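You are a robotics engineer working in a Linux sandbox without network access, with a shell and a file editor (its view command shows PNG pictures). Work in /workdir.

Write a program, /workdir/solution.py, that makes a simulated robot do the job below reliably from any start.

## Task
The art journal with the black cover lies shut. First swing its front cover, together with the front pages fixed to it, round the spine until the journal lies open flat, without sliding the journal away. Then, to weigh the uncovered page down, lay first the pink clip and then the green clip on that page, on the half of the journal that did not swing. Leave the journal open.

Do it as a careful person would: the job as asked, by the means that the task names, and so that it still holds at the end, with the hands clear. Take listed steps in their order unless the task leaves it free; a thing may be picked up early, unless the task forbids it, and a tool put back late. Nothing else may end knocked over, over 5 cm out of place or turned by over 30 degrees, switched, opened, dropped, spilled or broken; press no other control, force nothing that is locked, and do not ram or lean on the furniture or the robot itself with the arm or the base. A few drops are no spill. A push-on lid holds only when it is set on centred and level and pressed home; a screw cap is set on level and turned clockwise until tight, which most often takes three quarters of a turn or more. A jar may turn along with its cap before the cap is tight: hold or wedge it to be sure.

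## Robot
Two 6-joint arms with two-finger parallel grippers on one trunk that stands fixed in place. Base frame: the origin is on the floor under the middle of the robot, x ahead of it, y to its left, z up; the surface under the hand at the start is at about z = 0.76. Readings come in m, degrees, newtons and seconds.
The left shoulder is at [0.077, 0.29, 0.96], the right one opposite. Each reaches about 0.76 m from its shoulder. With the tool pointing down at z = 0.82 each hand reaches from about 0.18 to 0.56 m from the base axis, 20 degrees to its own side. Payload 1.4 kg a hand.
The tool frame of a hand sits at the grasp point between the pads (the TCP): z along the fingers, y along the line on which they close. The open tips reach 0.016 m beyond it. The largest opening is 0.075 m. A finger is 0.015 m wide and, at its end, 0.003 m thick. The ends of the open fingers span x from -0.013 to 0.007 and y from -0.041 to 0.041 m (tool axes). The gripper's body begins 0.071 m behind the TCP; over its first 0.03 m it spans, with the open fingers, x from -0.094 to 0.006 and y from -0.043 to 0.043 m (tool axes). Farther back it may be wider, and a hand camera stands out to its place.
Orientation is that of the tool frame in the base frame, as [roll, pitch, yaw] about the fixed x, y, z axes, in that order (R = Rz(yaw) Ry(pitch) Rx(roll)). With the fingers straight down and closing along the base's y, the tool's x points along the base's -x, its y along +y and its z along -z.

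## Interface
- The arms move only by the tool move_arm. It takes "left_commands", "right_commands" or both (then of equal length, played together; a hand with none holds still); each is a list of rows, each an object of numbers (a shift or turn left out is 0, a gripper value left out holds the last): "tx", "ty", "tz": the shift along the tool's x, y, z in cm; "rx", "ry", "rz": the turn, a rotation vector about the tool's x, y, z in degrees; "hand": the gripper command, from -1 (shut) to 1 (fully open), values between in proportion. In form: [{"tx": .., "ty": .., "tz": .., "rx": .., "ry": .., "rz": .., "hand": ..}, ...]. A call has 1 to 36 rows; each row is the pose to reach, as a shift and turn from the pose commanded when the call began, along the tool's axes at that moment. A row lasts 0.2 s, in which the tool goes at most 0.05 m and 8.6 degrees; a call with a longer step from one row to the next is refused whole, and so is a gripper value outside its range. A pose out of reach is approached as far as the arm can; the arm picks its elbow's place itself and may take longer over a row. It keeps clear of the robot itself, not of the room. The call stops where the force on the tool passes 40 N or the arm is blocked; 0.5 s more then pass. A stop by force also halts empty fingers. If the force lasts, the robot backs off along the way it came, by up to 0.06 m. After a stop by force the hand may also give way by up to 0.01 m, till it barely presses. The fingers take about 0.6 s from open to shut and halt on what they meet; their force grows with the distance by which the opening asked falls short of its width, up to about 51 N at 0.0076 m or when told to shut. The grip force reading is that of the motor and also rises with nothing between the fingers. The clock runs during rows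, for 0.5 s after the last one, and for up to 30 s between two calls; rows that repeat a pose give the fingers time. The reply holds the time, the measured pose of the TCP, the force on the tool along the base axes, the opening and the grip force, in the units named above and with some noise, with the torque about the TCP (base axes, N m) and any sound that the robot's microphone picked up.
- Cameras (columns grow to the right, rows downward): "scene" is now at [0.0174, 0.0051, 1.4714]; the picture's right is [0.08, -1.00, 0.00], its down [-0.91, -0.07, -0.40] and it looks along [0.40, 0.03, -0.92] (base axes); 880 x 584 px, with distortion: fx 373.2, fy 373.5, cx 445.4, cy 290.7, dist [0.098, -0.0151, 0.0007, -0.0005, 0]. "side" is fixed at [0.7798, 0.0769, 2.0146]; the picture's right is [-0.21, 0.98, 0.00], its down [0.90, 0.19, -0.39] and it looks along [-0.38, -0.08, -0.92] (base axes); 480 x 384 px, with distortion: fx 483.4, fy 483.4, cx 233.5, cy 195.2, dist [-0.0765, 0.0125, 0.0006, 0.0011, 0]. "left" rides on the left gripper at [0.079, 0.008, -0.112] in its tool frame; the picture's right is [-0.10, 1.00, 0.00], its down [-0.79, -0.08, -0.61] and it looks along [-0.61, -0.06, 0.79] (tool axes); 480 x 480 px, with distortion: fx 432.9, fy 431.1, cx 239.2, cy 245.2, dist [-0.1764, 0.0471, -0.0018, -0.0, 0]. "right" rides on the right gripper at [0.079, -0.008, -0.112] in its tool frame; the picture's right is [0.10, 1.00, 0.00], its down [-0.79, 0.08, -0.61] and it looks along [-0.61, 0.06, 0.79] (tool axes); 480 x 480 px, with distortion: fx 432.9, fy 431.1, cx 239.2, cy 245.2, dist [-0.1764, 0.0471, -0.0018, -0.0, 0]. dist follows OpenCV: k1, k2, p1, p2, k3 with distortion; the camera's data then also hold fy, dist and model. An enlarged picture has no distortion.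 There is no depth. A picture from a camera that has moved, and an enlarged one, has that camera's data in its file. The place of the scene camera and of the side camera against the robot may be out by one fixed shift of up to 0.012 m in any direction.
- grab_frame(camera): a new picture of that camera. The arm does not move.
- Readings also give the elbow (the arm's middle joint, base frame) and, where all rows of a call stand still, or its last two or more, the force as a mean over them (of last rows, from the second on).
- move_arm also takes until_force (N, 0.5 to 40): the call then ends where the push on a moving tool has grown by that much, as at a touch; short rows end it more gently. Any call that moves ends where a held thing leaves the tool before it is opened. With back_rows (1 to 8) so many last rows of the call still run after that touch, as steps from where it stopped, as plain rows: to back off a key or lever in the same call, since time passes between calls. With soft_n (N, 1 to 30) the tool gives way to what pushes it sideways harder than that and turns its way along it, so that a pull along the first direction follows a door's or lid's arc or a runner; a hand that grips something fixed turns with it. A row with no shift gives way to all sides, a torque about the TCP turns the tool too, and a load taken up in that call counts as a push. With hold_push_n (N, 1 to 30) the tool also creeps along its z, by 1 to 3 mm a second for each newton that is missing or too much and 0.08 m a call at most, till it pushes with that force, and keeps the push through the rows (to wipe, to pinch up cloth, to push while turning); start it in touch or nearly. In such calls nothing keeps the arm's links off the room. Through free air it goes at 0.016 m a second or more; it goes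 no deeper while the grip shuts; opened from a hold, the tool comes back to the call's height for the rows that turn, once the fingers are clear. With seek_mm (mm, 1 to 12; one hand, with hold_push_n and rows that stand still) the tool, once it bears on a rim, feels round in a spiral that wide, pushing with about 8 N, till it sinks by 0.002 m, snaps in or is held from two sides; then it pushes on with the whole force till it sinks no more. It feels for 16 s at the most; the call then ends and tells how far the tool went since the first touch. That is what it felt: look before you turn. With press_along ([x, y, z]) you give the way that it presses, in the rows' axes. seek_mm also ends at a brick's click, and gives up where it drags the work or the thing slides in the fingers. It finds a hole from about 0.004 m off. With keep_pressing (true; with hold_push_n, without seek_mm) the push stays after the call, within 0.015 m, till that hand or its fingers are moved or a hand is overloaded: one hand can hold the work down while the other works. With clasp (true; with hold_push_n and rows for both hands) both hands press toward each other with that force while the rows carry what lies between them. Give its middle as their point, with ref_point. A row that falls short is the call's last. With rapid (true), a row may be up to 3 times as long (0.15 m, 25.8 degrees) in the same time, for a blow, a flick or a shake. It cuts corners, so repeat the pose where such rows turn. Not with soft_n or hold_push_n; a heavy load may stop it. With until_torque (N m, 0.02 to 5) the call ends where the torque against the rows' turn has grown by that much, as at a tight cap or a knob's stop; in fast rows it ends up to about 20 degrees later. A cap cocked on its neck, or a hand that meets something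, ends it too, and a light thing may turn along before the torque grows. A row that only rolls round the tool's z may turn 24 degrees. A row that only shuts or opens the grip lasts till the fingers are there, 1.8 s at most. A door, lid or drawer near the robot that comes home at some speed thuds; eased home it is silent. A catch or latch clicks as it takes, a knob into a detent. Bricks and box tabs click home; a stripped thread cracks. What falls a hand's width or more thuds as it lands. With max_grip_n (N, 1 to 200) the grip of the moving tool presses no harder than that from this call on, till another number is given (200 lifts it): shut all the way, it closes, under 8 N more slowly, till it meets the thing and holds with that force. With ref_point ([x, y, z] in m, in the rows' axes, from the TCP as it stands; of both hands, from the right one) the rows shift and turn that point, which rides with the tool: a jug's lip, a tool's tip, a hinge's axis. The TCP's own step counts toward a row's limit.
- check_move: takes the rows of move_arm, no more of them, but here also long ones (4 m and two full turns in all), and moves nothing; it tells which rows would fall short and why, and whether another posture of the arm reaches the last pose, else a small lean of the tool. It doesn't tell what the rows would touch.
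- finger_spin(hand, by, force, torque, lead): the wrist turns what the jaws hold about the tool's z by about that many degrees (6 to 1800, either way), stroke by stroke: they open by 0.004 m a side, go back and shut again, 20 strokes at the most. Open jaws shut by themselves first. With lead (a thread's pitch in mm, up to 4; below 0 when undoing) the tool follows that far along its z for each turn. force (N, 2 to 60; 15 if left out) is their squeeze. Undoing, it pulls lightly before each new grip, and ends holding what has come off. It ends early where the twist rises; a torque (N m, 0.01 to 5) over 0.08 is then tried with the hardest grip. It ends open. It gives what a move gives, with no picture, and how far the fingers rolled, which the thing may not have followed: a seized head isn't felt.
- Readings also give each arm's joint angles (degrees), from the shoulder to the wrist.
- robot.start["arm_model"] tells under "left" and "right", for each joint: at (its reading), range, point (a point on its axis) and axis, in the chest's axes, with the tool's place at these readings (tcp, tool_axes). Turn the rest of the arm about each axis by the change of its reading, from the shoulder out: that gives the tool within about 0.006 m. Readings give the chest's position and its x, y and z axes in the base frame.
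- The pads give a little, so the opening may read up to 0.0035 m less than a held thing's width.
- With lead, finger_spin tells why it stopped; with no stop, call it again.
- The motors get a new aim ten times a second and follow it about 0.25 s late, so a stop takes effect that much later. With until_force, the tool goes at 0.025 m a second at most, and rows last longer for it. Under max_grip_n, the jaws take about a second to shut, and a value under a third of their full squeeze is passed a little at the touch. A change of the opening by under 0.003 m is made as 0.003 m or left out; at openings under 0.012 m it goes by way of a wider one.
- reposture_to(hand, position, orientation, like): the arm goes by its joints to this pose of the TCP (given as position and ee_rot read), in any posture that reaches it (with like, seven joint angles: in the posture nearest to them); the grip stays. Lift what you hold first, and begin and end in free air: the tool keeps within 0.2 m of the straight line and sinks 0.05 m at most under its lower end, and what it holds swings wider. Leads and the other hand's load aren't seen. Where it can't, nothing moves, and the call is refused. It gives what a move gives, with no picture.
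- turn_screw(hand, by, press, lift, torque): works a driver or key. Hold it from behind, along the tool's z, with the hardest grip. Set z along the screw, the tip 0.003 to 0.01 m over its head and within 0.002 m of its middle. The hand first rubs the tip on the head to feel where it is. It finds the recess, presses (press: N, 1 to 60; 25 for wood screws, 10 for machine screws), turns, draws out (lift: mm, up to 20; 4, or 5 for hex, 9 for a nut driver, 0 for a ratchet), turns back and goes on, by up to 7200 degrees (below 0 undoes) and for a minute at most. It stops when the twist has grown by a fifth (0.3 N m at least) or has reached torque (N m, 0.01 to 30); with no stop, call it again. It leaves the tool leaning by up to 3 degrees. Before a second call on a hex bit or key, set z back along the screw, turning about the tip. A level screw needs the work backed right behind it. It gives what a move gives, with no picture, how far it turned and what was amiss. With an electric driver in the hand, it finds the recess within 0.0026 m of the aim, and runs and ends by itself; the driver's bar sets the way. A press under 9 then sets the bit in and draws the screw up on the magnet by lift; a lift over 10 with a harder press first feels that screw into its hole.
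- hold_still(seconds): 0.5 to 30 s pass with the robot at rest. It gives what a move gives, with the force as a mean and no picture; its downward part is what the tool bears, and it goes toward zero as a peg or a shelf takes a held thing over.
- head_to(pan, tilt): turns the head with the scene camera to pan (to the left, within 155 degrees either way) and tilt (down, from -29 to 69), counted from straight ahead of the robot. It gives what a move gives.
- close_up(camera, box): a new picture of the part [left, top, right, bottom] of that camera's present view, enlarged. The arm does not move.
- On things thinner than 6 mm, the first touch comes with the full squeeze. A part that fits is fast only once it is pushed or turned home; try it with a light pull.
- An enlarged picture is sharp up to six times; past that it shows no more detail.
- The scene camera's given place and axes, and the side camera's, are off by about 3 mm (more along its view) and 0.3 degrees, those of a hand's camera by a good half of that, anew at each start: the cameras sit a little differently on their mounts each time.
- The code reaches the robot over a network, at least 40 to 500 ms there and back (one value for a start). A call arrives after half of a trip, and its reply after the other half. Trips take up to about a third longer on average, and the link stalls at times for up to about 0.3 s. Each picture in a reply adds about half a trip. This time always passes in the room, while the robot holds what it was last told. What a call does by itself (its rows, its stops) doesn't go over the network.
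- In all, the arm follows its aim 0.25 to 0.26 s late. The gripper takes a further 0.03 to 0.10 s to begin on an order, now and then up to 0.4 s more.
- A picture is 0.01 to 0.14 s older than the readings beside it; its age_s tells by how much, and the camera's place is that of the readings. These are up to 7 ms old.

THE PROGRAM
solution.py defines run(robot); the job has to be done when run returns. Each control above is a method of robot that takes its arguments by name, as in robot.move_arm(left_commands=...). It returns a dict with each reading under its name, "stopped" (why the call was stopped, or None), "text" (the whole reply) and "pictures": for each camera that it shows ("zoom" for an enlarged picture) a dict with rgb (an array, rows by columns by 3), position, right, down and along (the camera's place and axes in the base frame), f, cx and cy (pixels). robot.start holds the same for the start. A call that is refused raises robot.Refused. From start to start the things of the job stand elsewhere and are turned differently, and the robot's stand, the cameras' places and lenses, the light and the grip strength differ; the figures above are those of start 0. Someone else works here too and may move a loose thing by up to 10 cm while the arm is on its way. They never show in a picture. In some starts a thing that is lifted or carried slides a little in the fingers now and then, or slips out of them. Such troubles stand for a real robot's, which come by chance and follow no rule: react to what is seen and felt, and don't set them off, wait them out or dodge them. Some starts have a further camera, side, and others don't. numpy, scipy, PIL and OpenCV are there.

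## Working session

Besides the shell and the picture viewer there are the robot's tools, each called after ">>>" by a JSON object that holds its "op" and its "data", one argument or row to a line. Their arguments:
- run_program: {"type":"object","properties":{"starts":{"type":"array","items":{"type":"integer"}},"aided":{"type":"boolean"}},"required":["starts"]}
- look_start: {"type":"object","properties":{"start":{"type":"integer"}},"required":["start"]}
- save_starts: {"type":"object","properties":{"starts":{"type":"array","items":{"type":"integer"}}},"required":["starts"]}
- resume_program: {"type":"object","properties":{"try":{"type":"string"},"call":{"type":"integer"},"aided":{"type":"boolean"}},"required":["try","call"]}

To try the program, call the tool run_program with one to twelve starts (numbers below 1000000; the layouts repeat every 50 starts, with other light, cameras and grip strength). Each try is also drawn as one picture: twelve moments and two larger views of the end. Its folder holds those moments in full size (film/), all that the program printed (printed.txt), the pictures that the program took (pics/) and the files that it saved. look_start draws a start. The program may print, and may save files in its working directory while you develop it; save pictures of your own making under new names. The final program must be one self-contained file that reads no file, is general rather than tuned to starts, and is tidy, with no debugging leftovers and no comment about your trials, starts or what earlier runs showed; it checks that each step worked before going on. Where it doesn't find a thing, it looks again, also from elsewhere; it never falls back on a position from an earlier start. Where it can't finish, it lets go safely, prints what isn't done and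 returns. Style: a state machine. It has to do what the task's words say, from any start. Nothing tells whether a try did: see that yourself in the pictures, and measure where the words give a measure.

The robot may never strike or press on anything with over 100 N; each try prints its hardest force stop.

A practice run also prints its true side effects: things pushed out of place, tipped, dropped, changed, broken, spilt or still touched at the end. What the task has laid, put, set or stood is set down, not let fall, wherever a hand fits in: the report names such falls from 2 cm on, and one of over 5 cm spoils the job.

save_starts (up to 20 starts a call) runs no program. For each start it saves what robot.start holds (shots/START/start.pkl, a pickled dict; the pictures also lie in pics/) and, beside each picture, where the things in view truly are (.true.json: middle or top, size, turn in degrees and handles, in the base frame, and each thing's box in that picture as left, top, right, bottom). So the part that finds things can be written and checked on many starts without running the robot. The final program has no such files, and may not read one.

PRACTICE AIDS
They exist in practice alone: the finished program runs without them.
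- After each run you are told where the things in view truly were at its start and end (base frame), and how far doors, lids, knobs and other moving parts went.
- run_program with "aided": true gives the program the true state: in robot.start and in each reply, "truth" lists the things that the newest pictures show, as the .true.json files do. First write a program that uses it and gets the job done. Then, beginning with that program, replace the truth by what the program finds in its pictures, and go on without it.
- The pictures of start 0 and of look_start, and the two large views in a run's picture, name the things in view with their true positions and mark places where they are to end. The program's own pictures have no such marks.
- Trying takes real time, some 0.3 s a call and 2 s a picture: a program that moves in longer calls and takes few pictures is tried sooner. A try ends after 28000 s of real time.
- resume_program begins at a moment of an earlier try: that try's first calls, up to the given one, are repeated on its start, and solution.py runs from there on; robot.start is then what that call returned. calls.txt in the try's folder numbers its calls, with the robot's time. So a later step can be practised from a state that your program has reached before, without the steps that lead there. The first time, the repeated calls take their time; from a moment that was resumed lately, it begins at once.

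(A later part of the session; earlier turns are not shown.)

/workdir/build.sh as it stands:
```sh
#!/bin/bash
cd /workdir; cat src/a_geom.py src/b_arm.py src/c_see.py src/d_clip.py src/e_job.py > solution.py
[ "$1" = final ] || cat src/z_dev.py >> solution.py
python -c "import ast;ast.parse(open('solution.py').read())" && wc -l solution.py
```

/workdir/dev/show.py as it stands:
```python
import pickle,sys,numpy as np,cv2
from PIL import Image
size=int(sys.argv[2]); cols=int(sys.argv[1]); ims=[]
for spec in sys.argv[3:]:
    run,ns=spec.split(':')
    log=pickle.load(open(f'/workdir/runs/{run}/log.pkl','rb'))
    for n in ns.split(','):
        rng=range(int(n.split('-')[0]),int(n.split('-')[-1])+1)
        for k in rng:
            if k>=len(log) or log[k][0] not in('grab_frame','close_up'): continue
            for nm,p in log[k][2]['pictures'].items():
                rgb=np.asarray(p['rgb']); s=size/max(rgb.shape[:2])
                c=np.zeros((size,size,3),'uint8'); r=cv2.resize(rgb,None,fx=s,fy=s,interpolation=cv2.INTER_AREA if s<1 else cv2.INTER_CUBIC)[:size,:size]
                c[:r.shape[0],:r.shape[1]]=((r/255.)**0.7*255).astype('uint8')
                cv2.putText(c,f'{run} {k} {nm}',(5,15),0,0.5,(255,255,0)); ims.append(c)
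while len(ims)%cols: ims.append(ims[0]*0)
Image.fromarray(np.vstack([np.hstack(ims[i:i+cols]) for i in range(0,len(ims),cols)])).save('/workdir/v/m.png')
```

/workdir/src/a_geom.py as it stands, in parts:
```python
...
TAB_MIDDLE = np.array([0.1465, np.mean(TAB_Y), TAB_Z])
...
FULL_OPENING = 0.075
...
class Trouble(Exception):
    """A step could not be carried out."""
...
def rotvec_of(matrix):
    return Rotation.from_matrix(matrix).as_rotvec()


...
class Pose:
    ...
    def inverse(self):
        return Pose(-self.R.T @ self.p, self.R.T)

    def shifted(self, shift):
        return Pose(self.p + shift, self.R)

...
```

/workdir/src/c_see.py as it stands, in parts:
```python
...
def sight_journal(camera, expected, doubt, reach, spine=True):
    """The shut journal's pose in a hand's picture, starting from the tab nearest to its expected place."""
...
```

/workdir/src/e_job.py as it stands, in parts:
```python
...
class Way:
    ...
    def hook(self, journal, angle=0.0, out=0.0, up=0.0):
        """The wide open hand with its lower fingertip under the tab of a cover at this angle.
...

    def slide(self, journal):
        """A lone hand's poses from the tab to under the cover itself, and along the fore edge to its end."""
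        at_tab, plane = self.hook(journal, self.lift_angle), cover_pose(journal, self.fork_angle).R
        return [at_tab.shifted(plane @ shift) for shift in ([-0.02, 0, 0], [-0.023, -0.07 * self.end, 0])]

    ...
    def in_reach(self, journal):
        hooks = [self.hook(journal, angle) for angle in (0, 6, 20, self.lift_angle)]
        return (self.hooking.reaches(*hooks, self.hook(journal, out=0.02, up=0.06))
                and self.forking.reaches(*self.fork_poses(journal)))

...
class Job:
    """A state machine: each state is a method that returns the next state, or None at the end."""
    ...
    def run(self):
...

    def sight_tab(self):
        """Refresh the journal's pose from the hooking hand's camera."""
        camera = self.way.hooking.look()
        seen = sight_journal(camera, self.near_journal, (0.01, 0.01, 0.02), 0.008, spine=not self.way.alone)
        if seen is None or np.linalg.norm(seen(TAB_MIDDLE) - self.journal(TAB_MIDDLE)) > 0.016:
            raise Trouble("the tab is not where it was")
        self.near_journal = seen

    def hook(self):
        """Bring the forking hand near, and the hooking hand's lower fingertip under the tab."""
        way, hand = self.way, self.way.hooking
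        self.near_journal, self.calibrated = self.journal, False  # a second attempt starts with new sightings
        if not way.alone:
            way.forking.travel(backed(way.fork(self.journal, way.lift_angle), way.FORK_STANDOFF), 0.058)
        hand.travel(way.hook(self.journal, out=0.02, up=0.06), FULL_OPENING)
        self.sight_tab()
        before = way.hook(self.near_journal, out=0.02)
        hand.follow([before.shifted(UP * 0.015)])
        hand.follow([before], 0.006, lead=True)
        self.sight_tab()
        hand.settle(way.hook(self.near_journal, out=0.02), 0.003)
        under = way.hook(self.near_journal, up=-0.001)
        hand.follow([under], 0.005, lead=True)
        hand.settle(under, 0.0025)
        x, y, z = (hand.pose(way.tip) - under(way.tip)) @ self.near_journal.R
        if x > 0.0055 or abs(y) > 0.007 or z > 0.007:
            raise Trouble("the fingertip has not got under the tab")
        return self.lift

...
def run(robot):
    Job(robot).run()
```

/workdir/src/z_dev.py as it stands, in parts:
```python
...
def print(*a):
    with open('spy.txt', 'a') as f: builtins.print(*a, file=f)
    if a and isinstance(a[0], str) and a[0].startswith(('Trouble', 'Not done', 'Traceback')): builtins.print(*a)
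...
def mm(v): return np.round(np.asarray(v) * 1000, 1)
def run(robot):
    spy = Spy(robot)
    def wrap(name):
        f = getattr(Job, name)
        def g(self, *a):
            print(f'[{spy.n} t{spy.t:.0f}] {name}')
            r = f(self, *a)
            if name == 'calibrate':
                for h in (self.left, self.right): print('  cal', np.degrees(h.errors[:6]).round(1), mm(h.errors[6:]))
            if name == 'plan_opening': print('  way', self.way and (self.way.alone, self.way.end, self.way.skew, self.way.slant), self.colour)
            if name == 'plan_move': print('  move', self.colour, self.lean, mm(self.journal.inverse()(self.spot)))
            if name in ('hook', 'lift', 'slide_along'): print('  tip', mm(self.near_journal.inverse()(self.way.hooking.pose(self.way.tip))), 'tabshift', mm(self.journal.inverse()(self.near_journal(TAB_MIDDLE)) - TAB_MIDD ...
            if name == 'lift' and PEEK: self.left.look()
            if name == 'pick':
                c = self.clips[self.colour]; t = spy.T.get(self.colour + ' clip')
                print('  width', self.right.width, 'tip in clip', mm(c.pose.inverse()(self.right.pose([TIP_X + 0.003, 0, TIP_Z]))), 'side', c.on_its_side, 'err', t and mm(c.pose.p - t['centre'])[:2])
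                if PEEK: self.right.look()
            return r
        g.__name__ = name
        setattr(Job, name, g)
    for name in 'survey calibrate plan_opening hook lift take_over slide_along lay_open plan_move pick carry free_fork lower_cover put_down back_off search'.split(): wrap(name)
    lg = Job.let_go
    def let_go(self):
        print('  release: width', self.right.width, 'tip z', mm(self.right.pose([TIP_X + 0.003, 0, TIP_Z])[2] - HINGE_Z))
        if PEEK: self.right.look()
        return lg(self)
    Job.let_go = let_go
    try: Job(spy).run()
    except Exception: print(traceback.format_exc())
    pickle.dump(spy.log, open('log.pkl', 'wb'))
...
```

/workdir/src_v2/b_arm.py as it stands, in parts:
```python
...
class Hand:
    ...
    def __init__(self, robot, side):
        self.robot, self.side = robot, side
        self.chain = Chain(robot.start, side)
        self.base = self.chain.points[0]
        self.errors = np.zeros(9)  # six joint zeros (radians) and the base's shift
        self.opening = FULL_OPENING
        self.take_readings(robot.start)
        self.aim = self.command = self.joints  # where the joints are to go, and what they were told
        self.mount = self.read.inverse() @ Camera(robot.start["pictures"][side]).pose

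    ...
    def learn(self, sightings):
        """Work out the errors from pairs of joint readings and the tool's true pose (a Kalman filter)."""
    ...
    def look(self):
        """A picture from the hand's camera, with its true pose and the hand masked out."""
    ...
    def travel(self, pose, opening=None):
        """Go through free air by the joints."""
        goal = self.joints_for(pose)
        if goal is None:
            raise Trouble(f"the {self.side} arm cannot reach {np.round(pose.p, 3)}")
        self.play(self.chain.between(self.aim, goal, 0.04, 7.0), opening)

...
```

>>> {"op": "run_program", "data": {
  "starts": [36,86,136]
}}

```text
start 36: the program ran to its end; ended at 51 s after 33 calls; force stops 0; side effects: none; picture: runs/024_start36/film.png
truly, at the start (base frame, m): journal front pages middle [0.606, 0.002, 0.777], turned to -0.0 degrees (shut 0.0, open 183.0); pink clip middle [0.342, -0.135, 0.768], turned 159.0 degrees; art journal middle [0.609, 0.003, 0.767], turned -46.0 degrees; green clip middle [0.411, 0.015, 0.768], turned -123.0 degrees; pink clip jaw middle [0.339, -0.134, 0.778], turned to -0.0 degrees (shut 0.0, open 34.0); green clip jaw middle [0.409, 0.012, 0.778], turned to -0.0 degrees (shut 0.0, open 34.0); pen cap middle [0.471, -0.28, 0.769], turned -175.0 degrees; ballpoint pen middle [0.539, -0.272, 0.768], turned -175.0 degrees; kraft art board middle [0.302, -0.45, 0.761], turned -42.0 degrees; paint towel middle [0.51, -0.409, 0.774], its own corners [[0.541, -0.301, 0.766], [0.53, -0.304, 0.772], [0.519, -0.296, 0.776], [0.544, -0.306, 0.783]], 27% lying open; written journal page middle [0.606, 0.003, 0.773], turned to -0.0 degrees (shut 0.0, open 181.0); blank journal page middle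 [0.606, 0.003, 0.773], turned to -0.0 degrees (shut 0.0, open 181.0)
truly, at the end (base frame, m): journal front pages middle [0.606, 0.002, 0.777], turned to -0.0 degrees (shut 0.0, open 183.0); pink clip middle [0.342, -0.135, 0.768], turned 159.0 degrees; art journal middle [0.609, 0.003, 0.767], turned -46.0 degrees; green clip middle [0.411, 0.015, 0.768], turned -123.0 degrees; kraft art board middle [0.302, -0.45, 0.761], turned -42.0 degrees; wooden stamp middle [0.202, -0.583, 0.773], turned -138.0 degrees; paint towel middle [0.51, -0.409, 0.774], its own corners [[0.541, -0.301, 0.766], [0.53, -0.304, 0.772], [0.519, -0.296, 0.776], [0.544, -0.306, 0.783]], 27% lying open; wooden stamp middle [0.255, -0.636, 0.773], turned -131.0 degrees; pen cap middle [0.471, -0.28, 0.769], turned -175.0 degrees; wooden stamp middle [0.188, -0.668, 0.773], turned -129.0 degrees; heat tool switch middle [0.467, -0.662, 0.812], slid to 0.0 (shut 0.0, open 0.012); heat tool middle [0.442, -0.654, 0.784], turned 163.0 degrees; pink clip jaw middle [0.339, -0.134, 0.778], turned to -0.0 degrees (shut 0.0, open 34.0); ballpoint pen middle [0.539, -0.272, 0.768], turned -175.0 degrees; wooden stamp middle [0.241, -0.721, 0.773], turned -143.0 degrees; blue clip jaw middle [0.349, -0.766, 0.778], turned to -0.0 degrees (shut 0.0, open 34.0)
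truly, parts that move: journal front pages turns from 0 (shut) to 183 (open) degrees: -0 at the start, -0 to -0 on the way, -0 at the end; pink clip jaw turns from 0 (shut) to 34 (open) degrees: -0 at the start, -0 to -0 on the way, -0 at the end; green clip jaw turns from 0 (shut) to 34 (open) degrees: -0 at the start, -0 to -0 on the way, -0 at the end; written journal page turns from 0 (shut) to 181 (open) degrees: -0 at the start, -0 to -0 on the way, -0 at the end; blank journal page turns from 0 (shut) to 181 (open) degrees: -0 at the start, -0 to -0 on the way, -0 at the end; heat tool switch slides from 0 (shut) to 12 (open) mm: 0 at the start, 0 to 0 on the way, 0 at the end; blue clip jaw turns from 0 (shut) to 34 (open) degrees: -0 at the start, -0 to -0 on the way, -0 at the end; stamp case lid turns from 0 (shut) to 175 (open) degrees: -0 at the start, -0 to -0 on the way, -0 at the end

start 86: the program ran to its end; ended at 56 s after 33 calls; force stops 0; side effects: none; picture: runs/024_start86/film.png
truly, at the start (base frame, m): journal front pages middle [0.606, 0.002, 0.777], turned to -0.0 degrees (shut 0.0, open 183.0); pink clip middle [0.342, -0.135, 0.768], turned 158.0 degrees; art journal middle [0.609, 0.003, 0.767], turned -46.0 degrees; green clip middle [0.411, 0.015, 0.768], turned -123.0 degrees; pink clip jaw middle [0.339, -0.134, 0.778], turned to -0.0 degrees (shut 0.0, open 34.0); green clip jaw middle [0.409, 0.012, 0.778], turned to -0.0 degrees (shut 0.0, open 34.0); pen cap middle [0.471, -0.28, 0.769], turned -175.0 degrees; ballpoint pen middle [0.539, -0.272, 0.768], turned -175.0 degrees; written journal page middle [0.606, 0.003, 0.773], turned to -0.0 degrees (shut 0.0, open 181.0); blank journal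 page middle [0.606, 0.003, 0.773], turned to -0.0 degrees (shut 0.0, open 181.0); kraft art board middle [0.302, -0.45, 0.761], turned -42.0 degrees
truly, at the end (base frame, m): journal front pages middle [0.606, 0.002, 0.777], turned to -0.0 degrees (shut 0.0, open 183.0); pink clip middle [0.342, -0.135, 0.768], turned 158.0 degrees; art journal middle [0.609, 0.003, 0.767], turned -46.0 degrees; green clip middle [0.411, 0.015, 0.768], turned -123.0 degrees; kraft art board middle [0.302, -0.45, 0.761], turned -42.0 degrees; wooden stamp middle [0.202, -0.583, 0.773], turned -138.0 degrees; paint towel middle [0.51, -0.41, 0.774], its own corners [[0.541, -0.301, 0.766], [0.53, -0.304, 0.772], [0.519, -0.296, 0.776], [0.544, -0.307, 0.783]], 27% lying open; pen cap middle [0.471, -0.28, 0.769], turned -175.0 degrees; wooden stamp middle [0.255, -0.636, 0.773], turned -131.0 degrees; pink clip jaw middle [0.339, -0.134, 0.778], turned to -0.0 degrees (shut 0.0, open 34.0); ballpoint pen middle [0.539, -0.272, 0.768], turned -175.0 degrees; heat tool middle [0.441, -0.654, 0.784], turned 163.0 degrees; blue clip jaw middle [0.348, -0.766, 0.778], turned to -0.0 degrees (shut 0.0, open 34.0); blue clip middle [0.346, -0.764, 0.768], turned -51.0 degrees
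truly, parts that move: journal front pages turns from 0 (shut) to 183 (open) degrees: -0 at the start, -0 to -0 on the way, -0 at the end; pink clip jaw turns from 0 (shut) to 34 (open) degrees: -0 at the start, -0 to -0 on the way, -0 at the end; green clip jaw turns from 0 (shut) to 34 (open) degrees: -0 at the start, -0 to -0 on the way, -0 at the end; written journal page turns from 0 (shut) to 181 (open) degrees: -0 at the start, -0 to -0 on the way, -0 at the end; blank journal page turns from 0 (shut) to 181 (open) degrees: -0 at the start, -0 to -0 on the way, -0 at the end; stamp case lid turns from 0 (shut) to 175 (open) degrees: -0 at the start, -0 to -0 on the way, -0 at the end; blue clip jaw turns from 0 (shut) to 34 (open) degrees: -0 at the start, -0 to -0 on the way, -0 at the end

start 136: the program ran to its end; ended at 51 s after 33 calls; force stops 0; side effects: none; picture: runs/024_start136/film.png
truly, at the start (base frame, m): journal front pages middle [0.606, 0.002, 0.777], turned to -0.0 degrees (shut 0.0, open 183.0); pink clip middle [0.342, -0.135, 0.768], turned 158.0 degrees; art journal middle [0.609, 0.003, 0.767], turned -46.0 degrees; green clip middle [0.411, 0.015, 0.768], turned -123.0 degrees; pink clip jaw middle [0.339, -0.134, 0.778], turned to -0.0 degrees (shut 0.0, open 34.0); green clip jaw middle [0.409, 0.012, 0.778], turned to -0.0 degrees (shut 0.0, open 34.0); pen cap middle [0.471, -0.28, 0.769], turned -175.0 degrees; ballpoint pen middle [0.539, -0.272, 0.768], turned -175.0 degrees; written journal page middle [0.606, 0.003, 0.773], turned to -0.0 degrees (shut 0.0, open 181.0); blank journal page middle [0.606, 0.003, 0.773], turned to -0.0 degrees (shut 0.0, open 181.0); kraft art board middle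 [0.302, -0.45, 0.761], turned -42.0 degrees; paint towel middle [0.51, -0.41, 0.774], its own corners [[0.541, -0.301, 0.766], [0.53, -0.304, 0.772], [0.519, -0.296, 0.776], [0.544, -0.307, 0.783]], 27% lying open
truly, at the end (base frame, m): journal front pages middle [0.606, 0.002, 0.777], turned to -0.0 degrees (shut 0.0, open 183.0); pink clip middle [0.342, -0.135, 0.768], turned 158.0 degrees; art journal middle [0.609, 0.003, 0.767], turned -46.0 degrees; green clip middle [0.411, 0.015, 0.768], turned -123.0 degrees; kraft art board middle [0.302, -0.45, 0.761], turned -42.0 degrees; wooden stamp middle [0.202, -0.583, 0.773], turned -138.0 degrees; paint towel middle [0.51, -0.41, 0.774], its own corners [[0.541, -0.301, 0.766], [0.53, -0.304, 0.772], [0.519, -0.296, 0.776], [0.544, -0.307, 0.783]], 27% lying open; pen cap middle [0.471, -0.28, 0.769], turned -175.0 degrees; wooden stamp middle [0.255, -0.636, 0.773], turned -131.0 degrees; pink clip jaw middle [0.339, -0.134, 0.778], turned to -0.0 degrees (shut 0.0, open 34.0); ballpoint pen middle [0.539, -0.272, 0.768], turned -175.0 degrees; wooden stamp middle [0.187, -0.668, 0.773], turned -129.0 degrees; heat tool middle [0.441, -0.654, 0.784], turned 163.0 degrees; wooden stamp middle [0.24, -0.721, 0.773], turned -143.0 degrees; blue clip jaw middle [0.348, -0.766, 0.778], turned to -0.0 degrees (shut 0.0, open 34.0); blue clip middle [0.346, -0.764, 0.768], turned -51.0 degrees
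truly, parts that move: journal front pages turns from 0 (shut) to 183 (open) degrees: -0 at the start, -0 to -0 on the way, -0 at the end; pink clip jaw turns from 0 (shut) to 34 (open) degrees: -0 at the start, -0 to -0 on the way, -0 at the end; green clip jaw turns from 0 (shut) to 34 (open) degrees: -0 at the start, -0 to -0 on the way, -0 at the end; written journal page turns from 0 (shut) to 181 (open) degrees: -0 at the start, -0 to -0 on the way, -0 at the end; blank journal page turns from 0 (shut) to 181 (open) degrees: -0 at the start, -0 to -0 on the way, -0 at the end; blue clip jaw turns from 0 (shut) to 34 (open) degrees: -0 at the start, -0 to -0 on the way, -0 at the end; stamp case lid turns from 0 (shut) to 175 (open) degrees: -0 at the start, -0 to -0 on the way, -0 at the end
```

```bash
cd /workdir && cat runs/024_start*/spy.txt
```

```text
cal [-1.   0.6 -0.4  3.8 -0.9  1. ] [20.7  1.   2.3]
none 20
none 22
24 [24. 27. 80. 40. 80. 25.] tool err [0.3 0.9 0.5] [-0.1  0.1 -0.1] in tool [0.1 0.1 0.1] tab [ 0.1 -0.5 -0.1]
26 [ 24.  26.  84.  39.  80. -20.] tool err [-0.4  0.5  0.1] [-0.2  0.7  0.2] in tool [-0.4  0.6 -0. ] tab [ 2.5 -0.6  2. ]
28 [ 18.  13. 120.   3.  71. -67.] tool err [ 0.9 -1.  -1.8] [-0.1  0.9  0.3] in tool [-0.9  0.1  0.2] tab [1.3 0.3 4.4]
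30 [  13.   14.  135.  -23.   65. -106.] tool err [ 2.4 -0.6 -1.1] [-0.1  0.8  0.4] in tool [-0.7 -0.6  0.2] tab [-0.1 -0.2  3.4]
none 32
cal [-0.5  0.7 -0.1  3.9 -0.9  1.4] [21.3  9.5  2.2]
20 [ 14.  12. 132. -19.  64.  67.] tool err [  8.2   3.3 -10.2] [ 0.6 -1.8  0.3] in tool [-1.7 -0.3 -0.9] tab [-12.   -5.4   3.7]
none 22
24 [24. 26. 81. 40. 81. 25.] tool err [1.3 1.5 1.9] [-0.1 -0.2 -0.1] in tool [ 0.2 -0.2  0. ] tab [-1.8 -0.6 -2.4]
26 [ 23.  25.  84.  38.  80. -21.] tool err [-0.9  1.1  1.1] [-0.3  0.3  0.1] in tool [-0.1  0.4 -0.1] tab [ 1.8 -0.7  0. ]
28 [ 17.  12. 120.   2.  71. -67.] tool err [-0.5 -0.7 -0.6] [-0.4  0.4  0.1] in tool [-0.4  0.4 -0. ] tab [1.4 1.4 2.3]
30 [  12.   13.  136.  -23.   64. -107.] tool err [ 1.8 -1.4 -0.2] [-0.5  0.4  0. ] in tool [-0.6  0.1 -0.1] tab [-1.   2.2  2. ]
32 [ 14.  12. 132. -18.  63.  67.] tool err [ 3.8  1.7 -4.1] [ 0.  -1.1 -0. ] in tool [-0.8 -0.5 -0.6] tab [-6.3 -1.5  0.2]
cal [-1.   0.6 -0.7  4.2 -1.   1.1] [21.8  1.4  2.7]
none 20
none 22
24 [25. 27. 81. 40. 81. 25.] tool err [-0.3  0.1 -0.1] [-0.2  0.2 -0.1] in tool [0.2 0.1 0.1] tab [0.9 0.9 0.7]
26 [ 24.  26.  84.  38.  80. -20.] tool err [ 0.2 -0.1  0.7] [-0.2  0.7  0.1] in tool [-0.4  0.6  0.1] tab [1.8 0.2 1.4]
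28 [ 18.  13. 120.   2.  71. -67.] tool err [-0.1 -0.4 -1.2] [-0.   0.8  0.1] in tool [-0.8  0.1  0.3] tab [1.9 0.  3.4]
30 [  13.   14.  136.  -24.   65. -106.] tool err [-0.3  0.1  0.2] [0.  0.8 0.2] in tool [-0.6 -0.4  0.4] tab [ 2.1 -0.6  1.8]
none 32
```

```bash
cd /workdir && python dev/show.py 4 480 024_start36:20,22,24,32 024_start86:20,22,32 023_start36:38,61,82,105,128; python - <<'E'
import pickle,numpy as np
log=pickle.load(open('runs/023_start36/log.pkl','rb'))
for k in (37,38,60,61,81,82):
    r=log[k][2]; print(k,log[k][0],r.get('right_position'),r.get('right_ee_rot'),r.get('right_joint angles'),[ (np.round(p['position'],4),p.get('age_s')) for p in r['pictures'].values()])
print(log[37][2]['text'])
E
```

```text
37 move_arm [0.6519, -0.0672, 0.8812] [123.1, 5.8, 154.7] [9.3, 70.2, 0.0, 38.1, 27.9, 48.8, 48.6] []
38 grab_frame None None None [(array([ 0.534 , -0.1209,  0.9265]), 0.045)]
60 move_arm [0.6495, -0.0698, 0.8818] [123.0, 5.6, 154.7] [9.0, 68.9, 0.0, 40.6, 26.9, 48.5, 48.5] []
61 grab_frame None None None [(array([ 0.5318, -0.1235,  0.9282]), 0.025)]
81 move_arm [0.646, -0.0691, 0.8734] [123.5, 5.0, 154.5] [9.2, 68.4, 0.0, 43.3, 25.3, 48.8, 48.8] []
82 grab_frame None None None [(array([ 0.5289, -0.1218,  0.9218]), 0.045)]
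time: 58.8
left_position: [0.2962, 0.4106, 0.9995]
left_ee_rot: [-179.7, 5.0, -154.9]
left_wrist_force: [1.7, 0.4, 1.7]
left_moment: [0.05, -0.02, 0.03]
left_width: 0.075
left_gripper_force: 0.1
left_joint angles: [-25.2, 2.7, 0.0, 96.7, 75.6, 89.7, -0.2]
left_elbow: [0.089, 0.3141, 1.224]
right_position: [0.6519, -0.0672, 0.8812]
right_ee_rot: [123.1, 5.8, 154.7]
right_wrist_force: [-15.3, -2.3, 0.3]
right_moment: [-0.06, -0.12, 0.04]
right_width: 0.075
right_gripper_force: 0.1
right_joint angles: [9.3, 70.2, 0.0, 38.1, 27.9, 48.8, 48.6]
right_elbow: [0.325, -0.2571, 1.049]
right joints allow a turn about the tool's z of: [70.0, -170.0]
chest position: [0.0001, -0.0, 0.96]
chest axes: [[1.0, 0.0, 0.0], [0.0, 1.0, 0.0], [0.0, 0.0, 1.0]]
head pan, tilt: [-5.1, 57.9]
```

View /workdir/v/m.png

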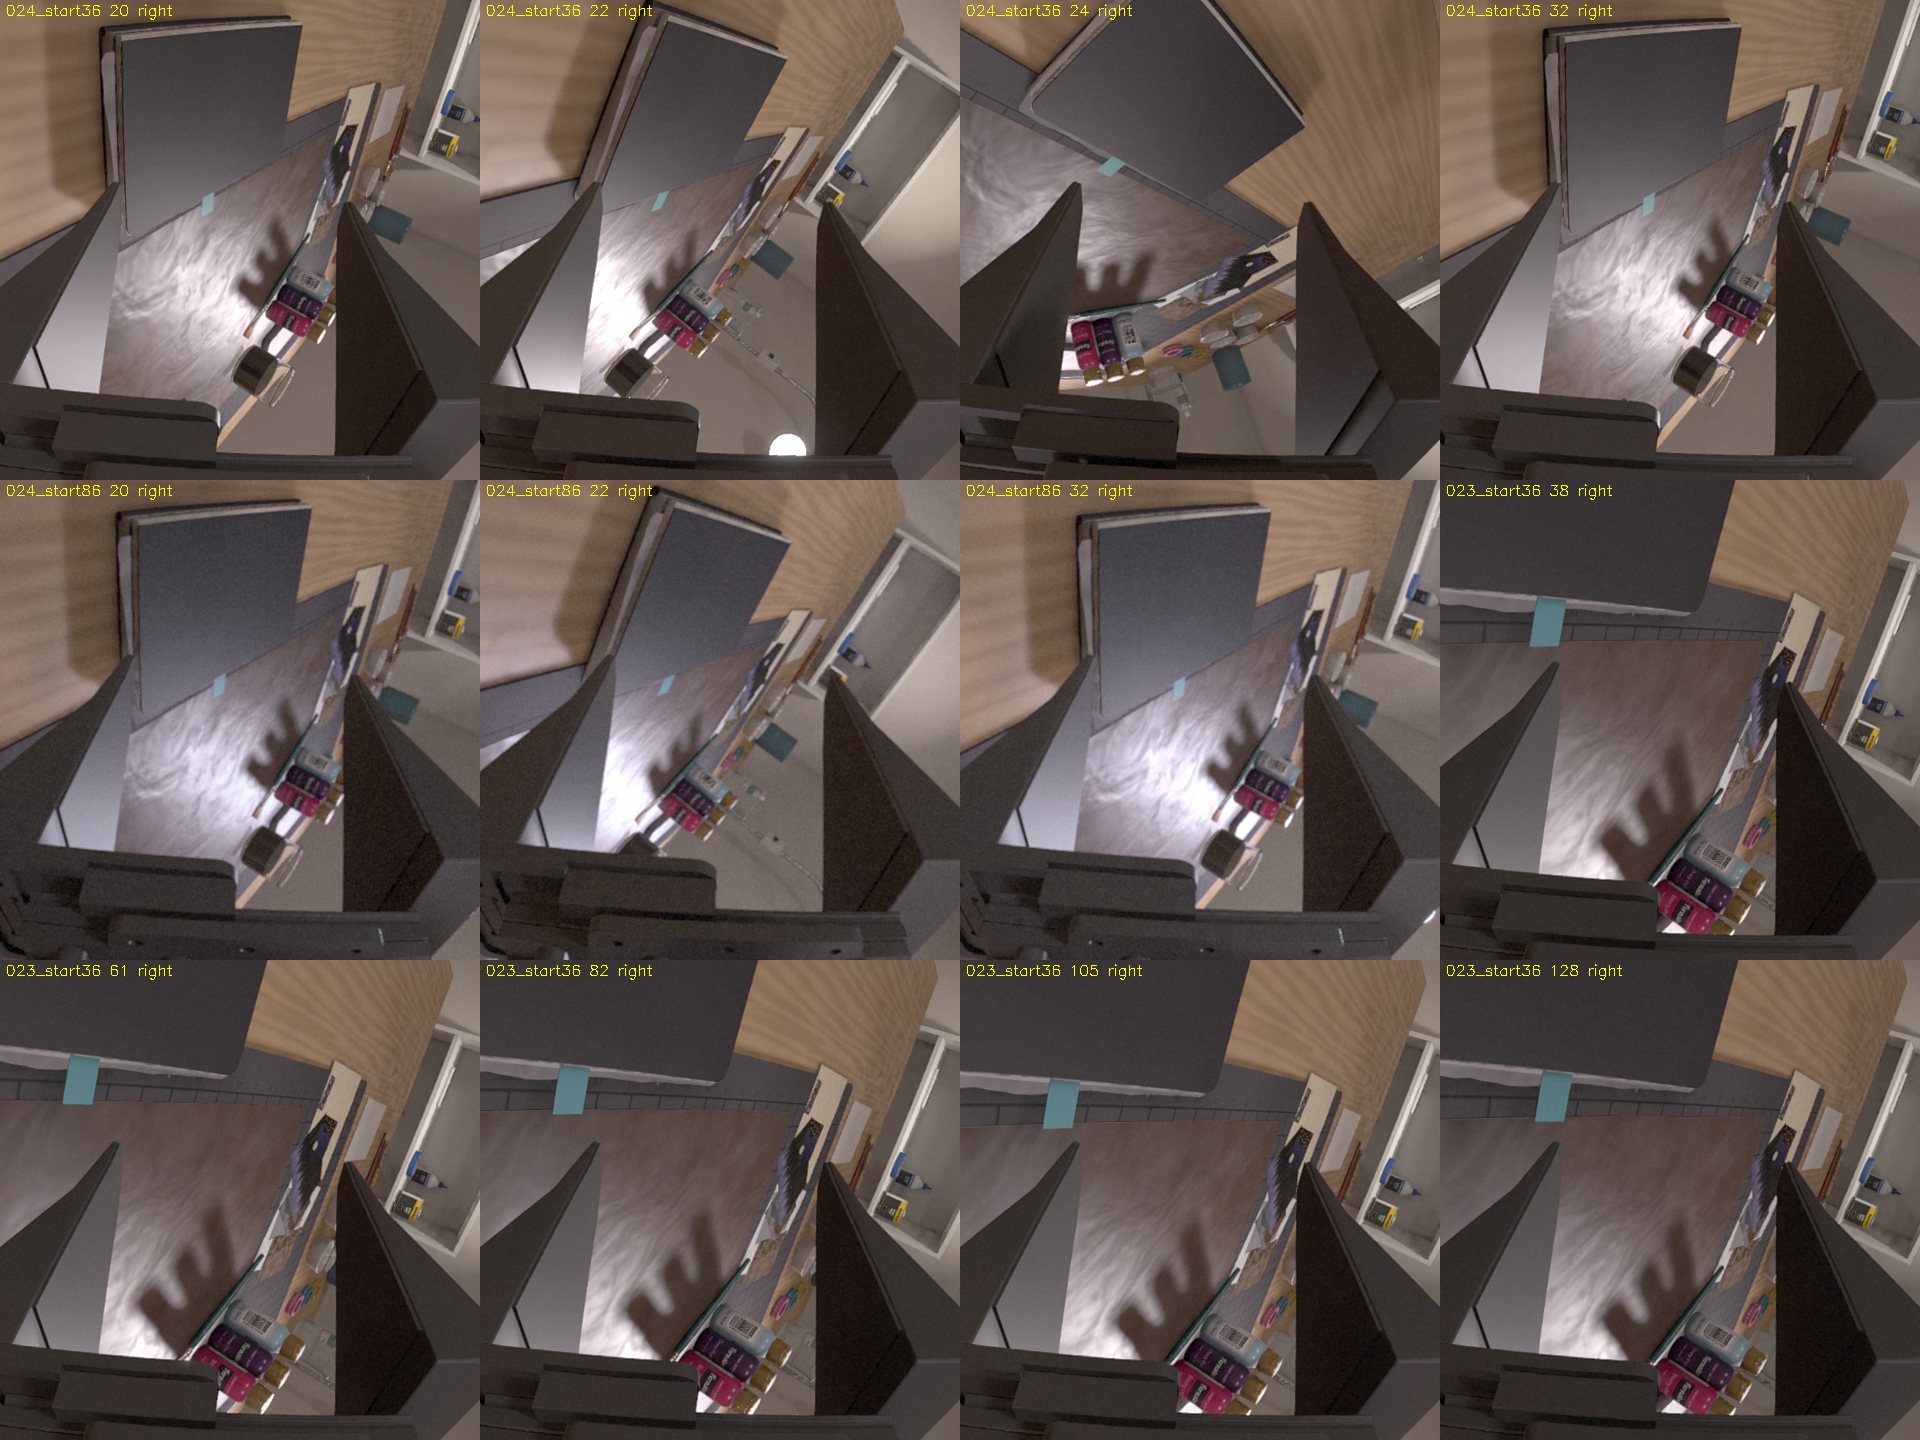

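```bash
cd /workdir && python - <<'E'
def sub(a,new):
    global s
    assert s.count(a)==1,(s.count(a),a); s=s.replace(a,new)
def rep(a,b,new):
    global s
    i=s.index(a); j=s.index(b,i); s=s[:i]+new+s[j:]
p='src/b_arm.py'; s=open(p).read()
sub("""        self.errors = np.zeros(9)  # six joint zeros (radians) and the base's shift
""","""        self.errors = np.zeros(9)  # six joint zeros (radians) and the base's shift
        self.sightings = []
""")
sub("""        self.errors = np.zeros(9)
        doubt""","""        self.errors, self.sightings = np.zeros(9), sightings
        doubt""")
open(p,'w').write(s)
p='src/e_job.py'; s=open(p).read()
sub('''    def slide(self, journal):''','''    def hover(self, journal):
        """The hooking hand over the tab, from where its camera sees enough of the cover."""
        return self.hook(journal, out=0.02, up=0.06).shifted(-0.035 * self.alone * journal.R[:, 0])

    def slide(self, journal):''')
sub("self.hook(journal, out=0.02, up=0.06))\n                and","self.hover(journal))\n                and")
rep('    def sight_tab(self):','    def hook(self):','''    def sight_tab(self, within=0.016):
        """Refresh the journal's pose from the hooking hand's camera."""
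        camera = self.way.hooking.look()
        seen = sight_journal(camera, self.near_journal, (0.01, 0.01, 0.02), 0.008, spine=not self.way.alone)
        if seen is None or np.linalg.norm(seen(TAB_MIDDLE) - self.journal(TAB_MIDDLE)) > within:
            raise Trouble("the tab is not where it was")
        self.near_journal = seen

''')
sub('''        hand.travel(way.hook(self.journal, out=0.02, up=0.06), FULL_OPENING)
        self.sight_tab()
''','''        hand.travel(way.hover(self.journal), FULL_OPENING)
        if way.alone:  # the arm is stretched far out, where its errors are others
            self.sight_tab(0.028)
            hand.learn(hand.sightings + [(hand.joints, self.journal @ self.near_journal.inverse() @ hand.pose)])
            self.near_journal = self.journal
        self.sight_tab()
''')
open(p,'w').write(s)
p='src/z_dev.py'; s=open(p).read()
sub("    lg = Job.let_go\n","""    st = Job.sight_tab
    def sight_tab(self, *a):
        st(self, *a)
        print('  sight', spy.n, mm(self.journal.inverse()(self.near_journal(TAB_MIDDLE)) - TAB_MIDDLE), np.degrees(rotvec_of(self.journal.R.T @ self.near_journal.R)).round(1), self.way.hooking.joints.round(), np.degrees(self.way.hooking.errors[:6]).round(1))
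    Job.sight_tab = sight_tab
    lg = Job.let_go
""")
sub("    try: Job(spy).run()","    Job.MOST_SURVEYS = 8\n    try: Job(spy).run()")
open(p,'w').write(s)
E
./build.sh
```

```text
1315 solution.py
```

>>> {"op": "run_program", "data": {
  "starts": [36,86],
  "aided": true
}}

```text
start 36: the program ran to its end; ended at 354 s after 239 calls; force stops 0; side effects: journal was pushed out of place; picture: runs/025_start36/film.png
truly, at the start (base frame, m): journal front pages middle [0.606, 0.002, 0.777], turned to -0.0 degrees (shut 0.0, open 183.0); pink clip middle [0.342, -0.135, 0.768], turned 159.0 degrees; art journal middle [0.609, 0.003, 0.767], turned -46.0 degrees; green clip middle [0.411, 0.015, 0.768], turned -123.0 degrees; pink clip jaw middle [0.339, -0.134, 0.778], turned to -0.0 degrees (shut 0.0, open 34.0); green clip jaw middle [0.409, 0.012, 0.778], turned to -0.0 degrees (shut 0.0, open 34.0); pen cap middle [0.471, -0.28, 0.769], turned -175.0 degrees; ballpoint pen middle [0.539, -0.272, 0.768], turned -175.0 degrees; kraft art board middle [0.302, -0.45, 0.761], turned -42.0 degrees; paint towel middle [0.51, -0.409, 0.774], its own corners [[0.541, -0.301, 0.766], [0.53, -0.304, 0.772], [0.519, -0.296, 0.776], [0.544, -0.306, 0.783]], 27% lying open; written journal page middle [0.606, 0.003, 0.773], turned to -0.0 degrees (shut 0.0, open 181.0); blank journal page middle [0.606, 0.003, 0.773], turned to -0.0 degrees (shut 0.0, open 181.0)
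truly, at the end (base frame, m): journal front pages middle [0.534, 0.061, 0.775], turned to -0.0 degrees (shut 0.0, open 183.0); pink clip middle [0.342, -0.135, 0.768], turned 159.0 degrees; art journal middle [0.537, 0.061, 0.765], turned -81.0 degrees; green clip middle [0.5, -0.184, 0.771], turned -165.0 degrees; kraft art board middle [0.302, -0.45, 0.761], turned -42.0 degrees; wooden stamp middle [0.202, -0.583, 0.773], turned -138.0 degrees; paint towel middle [0.51, -0.409, 0.774], its own corners [[0.541, -0.301, 0.766], [0.53, -0.304, 0.772], [0.519, -0.296, 0.776], [0.544, -0.306, 0.783]], 27% lying open; wooden stamp middle [0.255, -0.636, 0.773], turned -131.0 degrees; pen cap middle [0.471, -0.28, 0.769], turned -175.0 degrees; wooden stamp middle [0.188, -0.668, 0.773], turned -129.0 degrees; heat tool switch middle [0.467, -0.662, 0.812], slid to 0.0 (shut 0.0, open 0.012); heat tool middle [0.442, -0.654, 0.784], turned 163.0 degrees; pink clip jaw middle [0.339, -0.134, 0.778], turned to -0.0 degrees (shut 0.0, open 34.0); ballpoint pen middle [0.539, -0.272, 0.768], turned -175.0 degrees; green clip jaw middle [0.497, -0.185, 0.781], turned to -0.0 degrees (shut 0.0, open 34.0); wooden stamp middle [0.241, -0.721, 0.773], turned -143.0 degrees
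truly, parts that move: journal front pages turns from 0 (shut) to 183 (open) degrees: -0 at the start, -0 to 39.1 on the way, -0 at the end; pink clip jaw turns from 0 (shut) to 34 (open) degrees: -0 at the start, -0 to -0 on the way, -0 at the end; green clip jaw turns from 0 (shut) to 34 (open) degrees: -0 at the start, -0 to -0 on the way, -0 at the end; written journal page turns from 0 (shut) to 181 (open) degrees: -0 at the start, -0 to -0 on the way, -0 at the end; blank journal page turns from 0 (shut) to 181 (open) degrees: -0 at the start, -0 to -0 on the way, -0 at the end; heat tool switch slides from 0 (shut) to 12 (open) mm: 0 at the start, 0 to 0 on the way, 0 at the end; blue clip jaw turns from 0 (shut) to 34 (open) degrees: -0 at the start, -0 to -0 on the way, -0 at the end; stamp case lid turns from 0 (shut) to 175 (open) degrees: -0 at the start, -0 to -0 on the way, -0 at the end
Trouble in slide_along: the cover is not up
Trouble in hook: the tab is not where it was
Trouble in slide_along: the cover is not up
Trouble in hook: the tab is not where it was
Trouble in hook: the tab is not where it was
Trouble in slide_along: the cover is not up
Trouble in hook: the tab is not where it was
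Not done: the journal is not open; the pink clip is not laid; the green clip is not laid.

start 86: the program ran to its end; ended at 327 s after 184 calls; force stops 0; side effects: none; picture: runs/025_start86/film.png
truly, at the start (base frame, m): journal front pages middle [0.606, 0.002, 0.777], turned to -0.0 degrees (shut 0.0, open 183.0); pink clip middle [0.342, -0.135, 0.768], turned 158.0 degrees; art journal middle [0.609, 0.003, 0.767], turned -46.0 degrees; green clip middle [0.411, 0.015, 0.768], turned -123.0 degrees; pink clip jaw middle [0.339, -0.134, 0.778], turned to -0.0 degrees (shut 0.0, open 34.0); green clip jaw middle [0.409, 0.012, 0.778], turned to -0.0 degrees (shut 0.0, open 34.0); pen cap middle [0.471, -0.28, 0.769], turned -175.0 degrees; ballpoint pen middle [0.539, -0.272, 0.768], turned -175.0 degrees; written journal page middle [0.606, 0.003, 0.773], turned to -0.0 degrees (shut 0.0, open 181.0); blank journal page middle [0.606, 0.003, 0.773], turned to -0.0 degrees (shut 0.0, open 181.0); kraft art board middle [0.302, -0.45, 0.761], turned -42.0 degrees
truly, at the end (base frame, m): journal front pages middle [0.606, 0.002, 0.777], turned to -0.0 degrees (shut 0.0, open 183.0); pink clip middle [0.342, -0.135, 0.768], turned 158.0 degrees; art journal middle [0.609, 0.003, 0.767], turned -46.0 degrees; green clip middle [0.503, -0.178, 0.771], turned -165.0 degrees; kraft art board middle [0.302, -0.45, 0.761], turned -42.0 degrees; wooden stamp middle [0.202, -0.583, 0.773], turned -138.0 degrees; paint towel middle [0.51, -0.41, 0.774], its own corners [[0.541, -0.301, 0.766], [0.53, -0.304, 0.772], [0.519, -0.296, 0.776], [0.544, -0.307, 0.783]], 27% lying open; pen cap middle [0.471, -0.28, 0.769], turned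 -175.0 degrees; wooden stamp middle [0.255, -0.636, 0.773], turned -131.0 degrees; pink clip jaw middle [0.339, -0.134, 0.778], turned to -0.0 degrees (shut 0.0, open 34.0); wooden stamp middle [0.187, -0.668, 0.773], turned -129.0 degrees; ballpoint pen middle [0.539, -0.272, 0.768], turned -175.0 degrees; heat tool middle [0.441, -0.654, 0.784], turned 163.0 degrees; green clip jaw middle [0.5, -0.179, 0.781], turned to -0.0 degrees (shut 0.0, open 34.0); blue clip jaw middle [0.348, -0.766, 0.778], turned to -0.0 degrees (shut 0.0, open 34.0); blue clip middle [0.346, -0.764, 0.768], turned -51.0 degrees
truly, parts that move: journal front pages turns from 0 (shut) to 183 (open) degrees: -0 at the start, -0 to -0 on the way, -0 at the end; pink clip jaw turns from 0 (shut) to 34 (open) degrees: -0 at the start, -0 to -0 on the way, -0 at the end; green clip jaw turns from 0 (shut) to 34 (open) degrees: -0 at the start, -0 to -0 on the way, -0 at the end; written journal page turns from 0 (shut) to 181 (open) degrees: -0 at the start, -0 to -0 on the way, -0 at the end; blank journal page turns from 0 (shut) to 181 (open) degrees: -0 at the start, -0 to -0 on the way, -0 at the end; stamp case lid turns from 0 (shut) to 175 (open) degrees: -0 at the start, -0 to -0 on the way, -0 at the end; pink paint flip lid turns from 0 (shut) to 150 (open) degrees: -0 at the start, -0 to -0 on the way, -0 at the end; blue clip jaw turns from 0 (shut) to 34 (open) degrees: -0 at the start, -0 to -0 on the way, -0 at the end
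Trouble in hook: the tab is not where it was
Trouble in hook: the tab is not where it was
Trouble in hook: the tab is not where it was
Trouble in hook: the tab is not where it was
Trouble in hook: the tab is not where it was
Trouble in hook: the tab is not where it was
Trouble in hook: the tab is not where it was
Not done: the journal is not open; the pink clip is not laid; the green clip is not laid.
```

```bash
cd /workdir && head -90 runs/025_start36/spy.txt; head -70 runs/025_start86/spy.txt | tail -52
```

```text
[0 t0] survey
  # 1 journal (-0.0, [0.559, 0.051, 0.772])
  # 4 pink ([0.342, -0.135, 0.768], 159.0, 0)
  # 4 green ([0.411, 0.015, 0.768], -123.0, 0)
[6 t6] calibrate
  cal [-1.3 -0.  -0.4  1.7 -1.2  0.3] [7.5 4.8 1.4]
  cal [-0.6  0.7 -0.2  3.9 -0.9  1.4] [20.8  9.3  2.3]
[18 t27] plan_opening
  way None green
[18 t27] plan_move
  move green 15 [ 125.8 -202.9  -18.2]
[18 t27] pick
  width 0.017 tip in clip [ 2.2 -0.3  1.7] side False err [ 6.6 16.1]
[26 t40] carry
  release: width 0.017 tip z -10.1
  # 31 green ([0.5, -0.184, 0.771], -164.0, 0)
[33 t50] survey
[36 t54] plan_opening
  way (True, 1, -87, 31) green
[36 t54] hook
  sight 38 [-3.7 -6.3  0.2] [-0.7  0.9 -0.3] [14. 51. 77. -2. 64. 67.] [-0.6  0.7 -0.2  3.9 -0.9  1.4]
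  sight 39 [-1.6 -1.4 -0.8] [-0.   0.5  0.2] [14. 51. 77. -2. 64. 67.] [-0.8  0.9 -1.4  4.7 -1.   1. ]
  sight 42 [-1.7 -3.3 -1.5] [0.  0.7 0.2] [11. 62. 72. -6. 61. 65.] [-0.8  0.9 -1.4  4.7 -1.   1. ]
  tip [152.3  -8.7  -5. ] tabshift [-1.7 -3.3 -1.5] None
[43 t63] lift
  # 45 journal (6.5, [0.559, 0.051, 0.772])
  # 46 journal (18.3, [0.559, 0.051, 0.772])
  # 48 journal (27.8, [0.559, 0.051, 0.772])
  # 49 journal (37.4, [0.559, 0.051, 0.772])
  tip [113.8  -3.5  90.5] tabshift [-1.7 -3.3 -1.5] 39
[51 t71] slide_along
  # 53 journal (29.0, [0.547, 0.056, 0.772])
  # 54 journal (30.5, [0.542, 0.068, 0.772])
  # 55 journal (39.1, [0.542, 0.07, 0.772])
Trouble in slide_along: the cover is not up
[58 t81] free_fork
  # 59 journal (30.1, [0.542, 0.07, 0.772])
  # 60 TEXT heard: thud
  # 60 journal (-0.0, [0.542, 0.07, 0.772])
[60 t86] lower_cover
[61 t86] back_off
[63 t90] survey
[66 t93] calibrate
  cal [-1.3 -0.1 -0.2  1.6 -0.9  0.3] [6.4 3.  1.1]
  cal [-0.7  0.9 -0.2  3.7 -1.   1.2] [19.7  9.5  2.5]
[78 t113] plan_opening
  way (True, 1, -70, 31) green
[78 t113] hook
Trouble in hook: the tab is not where it was
[80 t118] back_off
[82 t121] survey
[85 t125] calibrate
  cal [-1.3 -0.1 -0.3  1.6 -0.9  0.3] [6.8 3.4 1.2]
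  cal [-0.6  0.9 -0.3  3.7 -1.   1.3] [19.7  8.8  2.3]
[97 t145] plan_opening
  way (True, 1, -70, 31) green
[97 t145] hook
  sight 99 [-2.5 -9.3  3. ] [-0.8 -0.1  0. ] [15. 47. 85. -4. 60. 63.] [-0.6  0.9 -0.3  3.7 -1.   1.3]
  sight 100 [ 0.3 -2.9  0.9] [-0.4 -0.1  0.1] [15. 47. 85. -4. 60. 63.] [-0.6  1.4 -2.2  5.  -1.   1.3]
  sight 103 [ 1.8 -1.5 -3.3] [0.4 0.2 0.4] [11. 55. 84. -9. 57. 60.] [-0.6  1.4 -2.2  5.  -1.   1.3]
  tip [148.   -6.9  -4.6] tabshift [ 1.8 -1.5 -3.3] 39
[105 t155] lift
  # 107 journal (7.8, [0.542, 0.07, 0.772])
  # 108 journal (18.1, [0.542, 0.07, 0.772])
  # 110 journal (26.7, [0.542, 0.071, 0.772])
  # 111 journal (36.3, [0.542, 0.071, 0.772])
  tip [112.4  -1.5  88.8] tabshift [ 1.8 -1.5 -3.3] 39
[115 t163] slide_along
  # 117 journal (28.2, [0.532, 0.076, 0.772])
  # 118 journal (26.0, [0.528, 0.093, 0.772])
  # 119 journal (31.0, [0.528, 0.102, 0.772])
Trouble in slide_along: the cover is not up
[122 t173] free_fork
  # 123 journal (22.0, [0.528, 0.102, 0.772])
  # 124 TEXT heard: thud
  # 124 journal (-0.0, [0.528, 0.102, 0.772])
[124 t179] lower_cover
[126 t183] back_off
[128 t186] survey
[131 t190] calibrate
  cal [-1.1 -0.1 -0.3  1.3 -0.7  0.5] [5.5 5.4 0.9]
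  cal [-1.   0.6 -0.   3.6 -1.2  1. ] [19.  11.6  2.3]
[143 t210] plan_opening
  way (True, 1, -70, 31) green
[143 t210] hook
Trouble in hook: the tab is not where it was
[145 t215] back_off
[147 t218] survey
[150 t222] calibrate
  cal [-1.2 -0.1 -0.4  1.3 -0.7  0.5] [5.7 5.9 0.9]
  way (True, 1, -87, 31) green
[39 t62] hook
Trouble in hook: the tab is not where it was
[41 t68] back_off
[43 t72] survey
[46 t75] calibrate
  cal [-0.6  0.  -0.3  1.6 -0.8  0.4] [14.5  4.9  1.4]
  cal [-1.   0.2 -0.3  4.6 -1.1  1.1] [26.   2.2  2.8]
[62 t104] plan_opening
  way (True, 1, -70, 31) green
[62 t104] hook
Trouble in hook: the tab is not where it was
[64 t110] back_off
[66 t113] survey
[69 t117] calibrate
  cal [-0.7 -0.  -0.3  1.7 -0.9  0.3] [14.4  4.7  1.6]
  cal [-0.9  0.2 -0.4  4.6 -0.9  1.2] [26.   1.6  2.7]
[85 t146] plan_opening
  way (True, 1, -70, 31) green
[85 t146] hook
Trouble in hook: the tab is not where it was
[87 t151] back_off
[89 t155] survey
[92 t159] calibrate
  cal [-0.7  0.  -0.3  1.7 -0.9  0.3] [14.7  4.7  1.5]
  cal [-0.9  0.2 -0.4  4.6 -1.   1.2] [25.9  1.5  2.7]
[108 t188] plan_opening
  way (True, 1, -70, 31) green
[108 t188] hook
Trouble in hook: the tab is not where it was
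[110 t193] back_off
[112 t197] survey
[115 t201] calibrate
  cal [-0.7  0.  -0.3  1.7 -0.9  0.3] [14.6  4.5  1.5]
  cal [-0.8  0.3 -0.4  4.5 -0.8  1.3] [25.7  0.5  2.6]
[131 t230] plan_opening
  way (True, 1, -70, 31) green
[131 t230] hook
Trouble in hook: the tab is not where it was
[133 t235] back_off
[135 t239] survey
[138 t242] calibrate
  cal [-0.7 -0.  -0.3  1.7 -0.9  0.3] [14.7  4.7  1.4]
  cal [-0.8  0.2 -0.3  4.5 -0.9  1.3] [25.7  0.9  2.5]
[154 t271] plan_opening
  way (True, 1, -70, 31) green
[154 t271] hook
Trouble in hook: the tab is not where it was
[156 t276] back_off
[158 t280] survey
[161 t284] calibrate
  cal [-0.7  0.  -0.3  1.6 -0.9  0.3] [14.3  4.7  1.5]
```

```bash
cd /workdir && python dev/show.py 4 480 025_start36:38,42,47,50,51,56-58,79 025_start86:40,63,86
```

```text
(no output)
```

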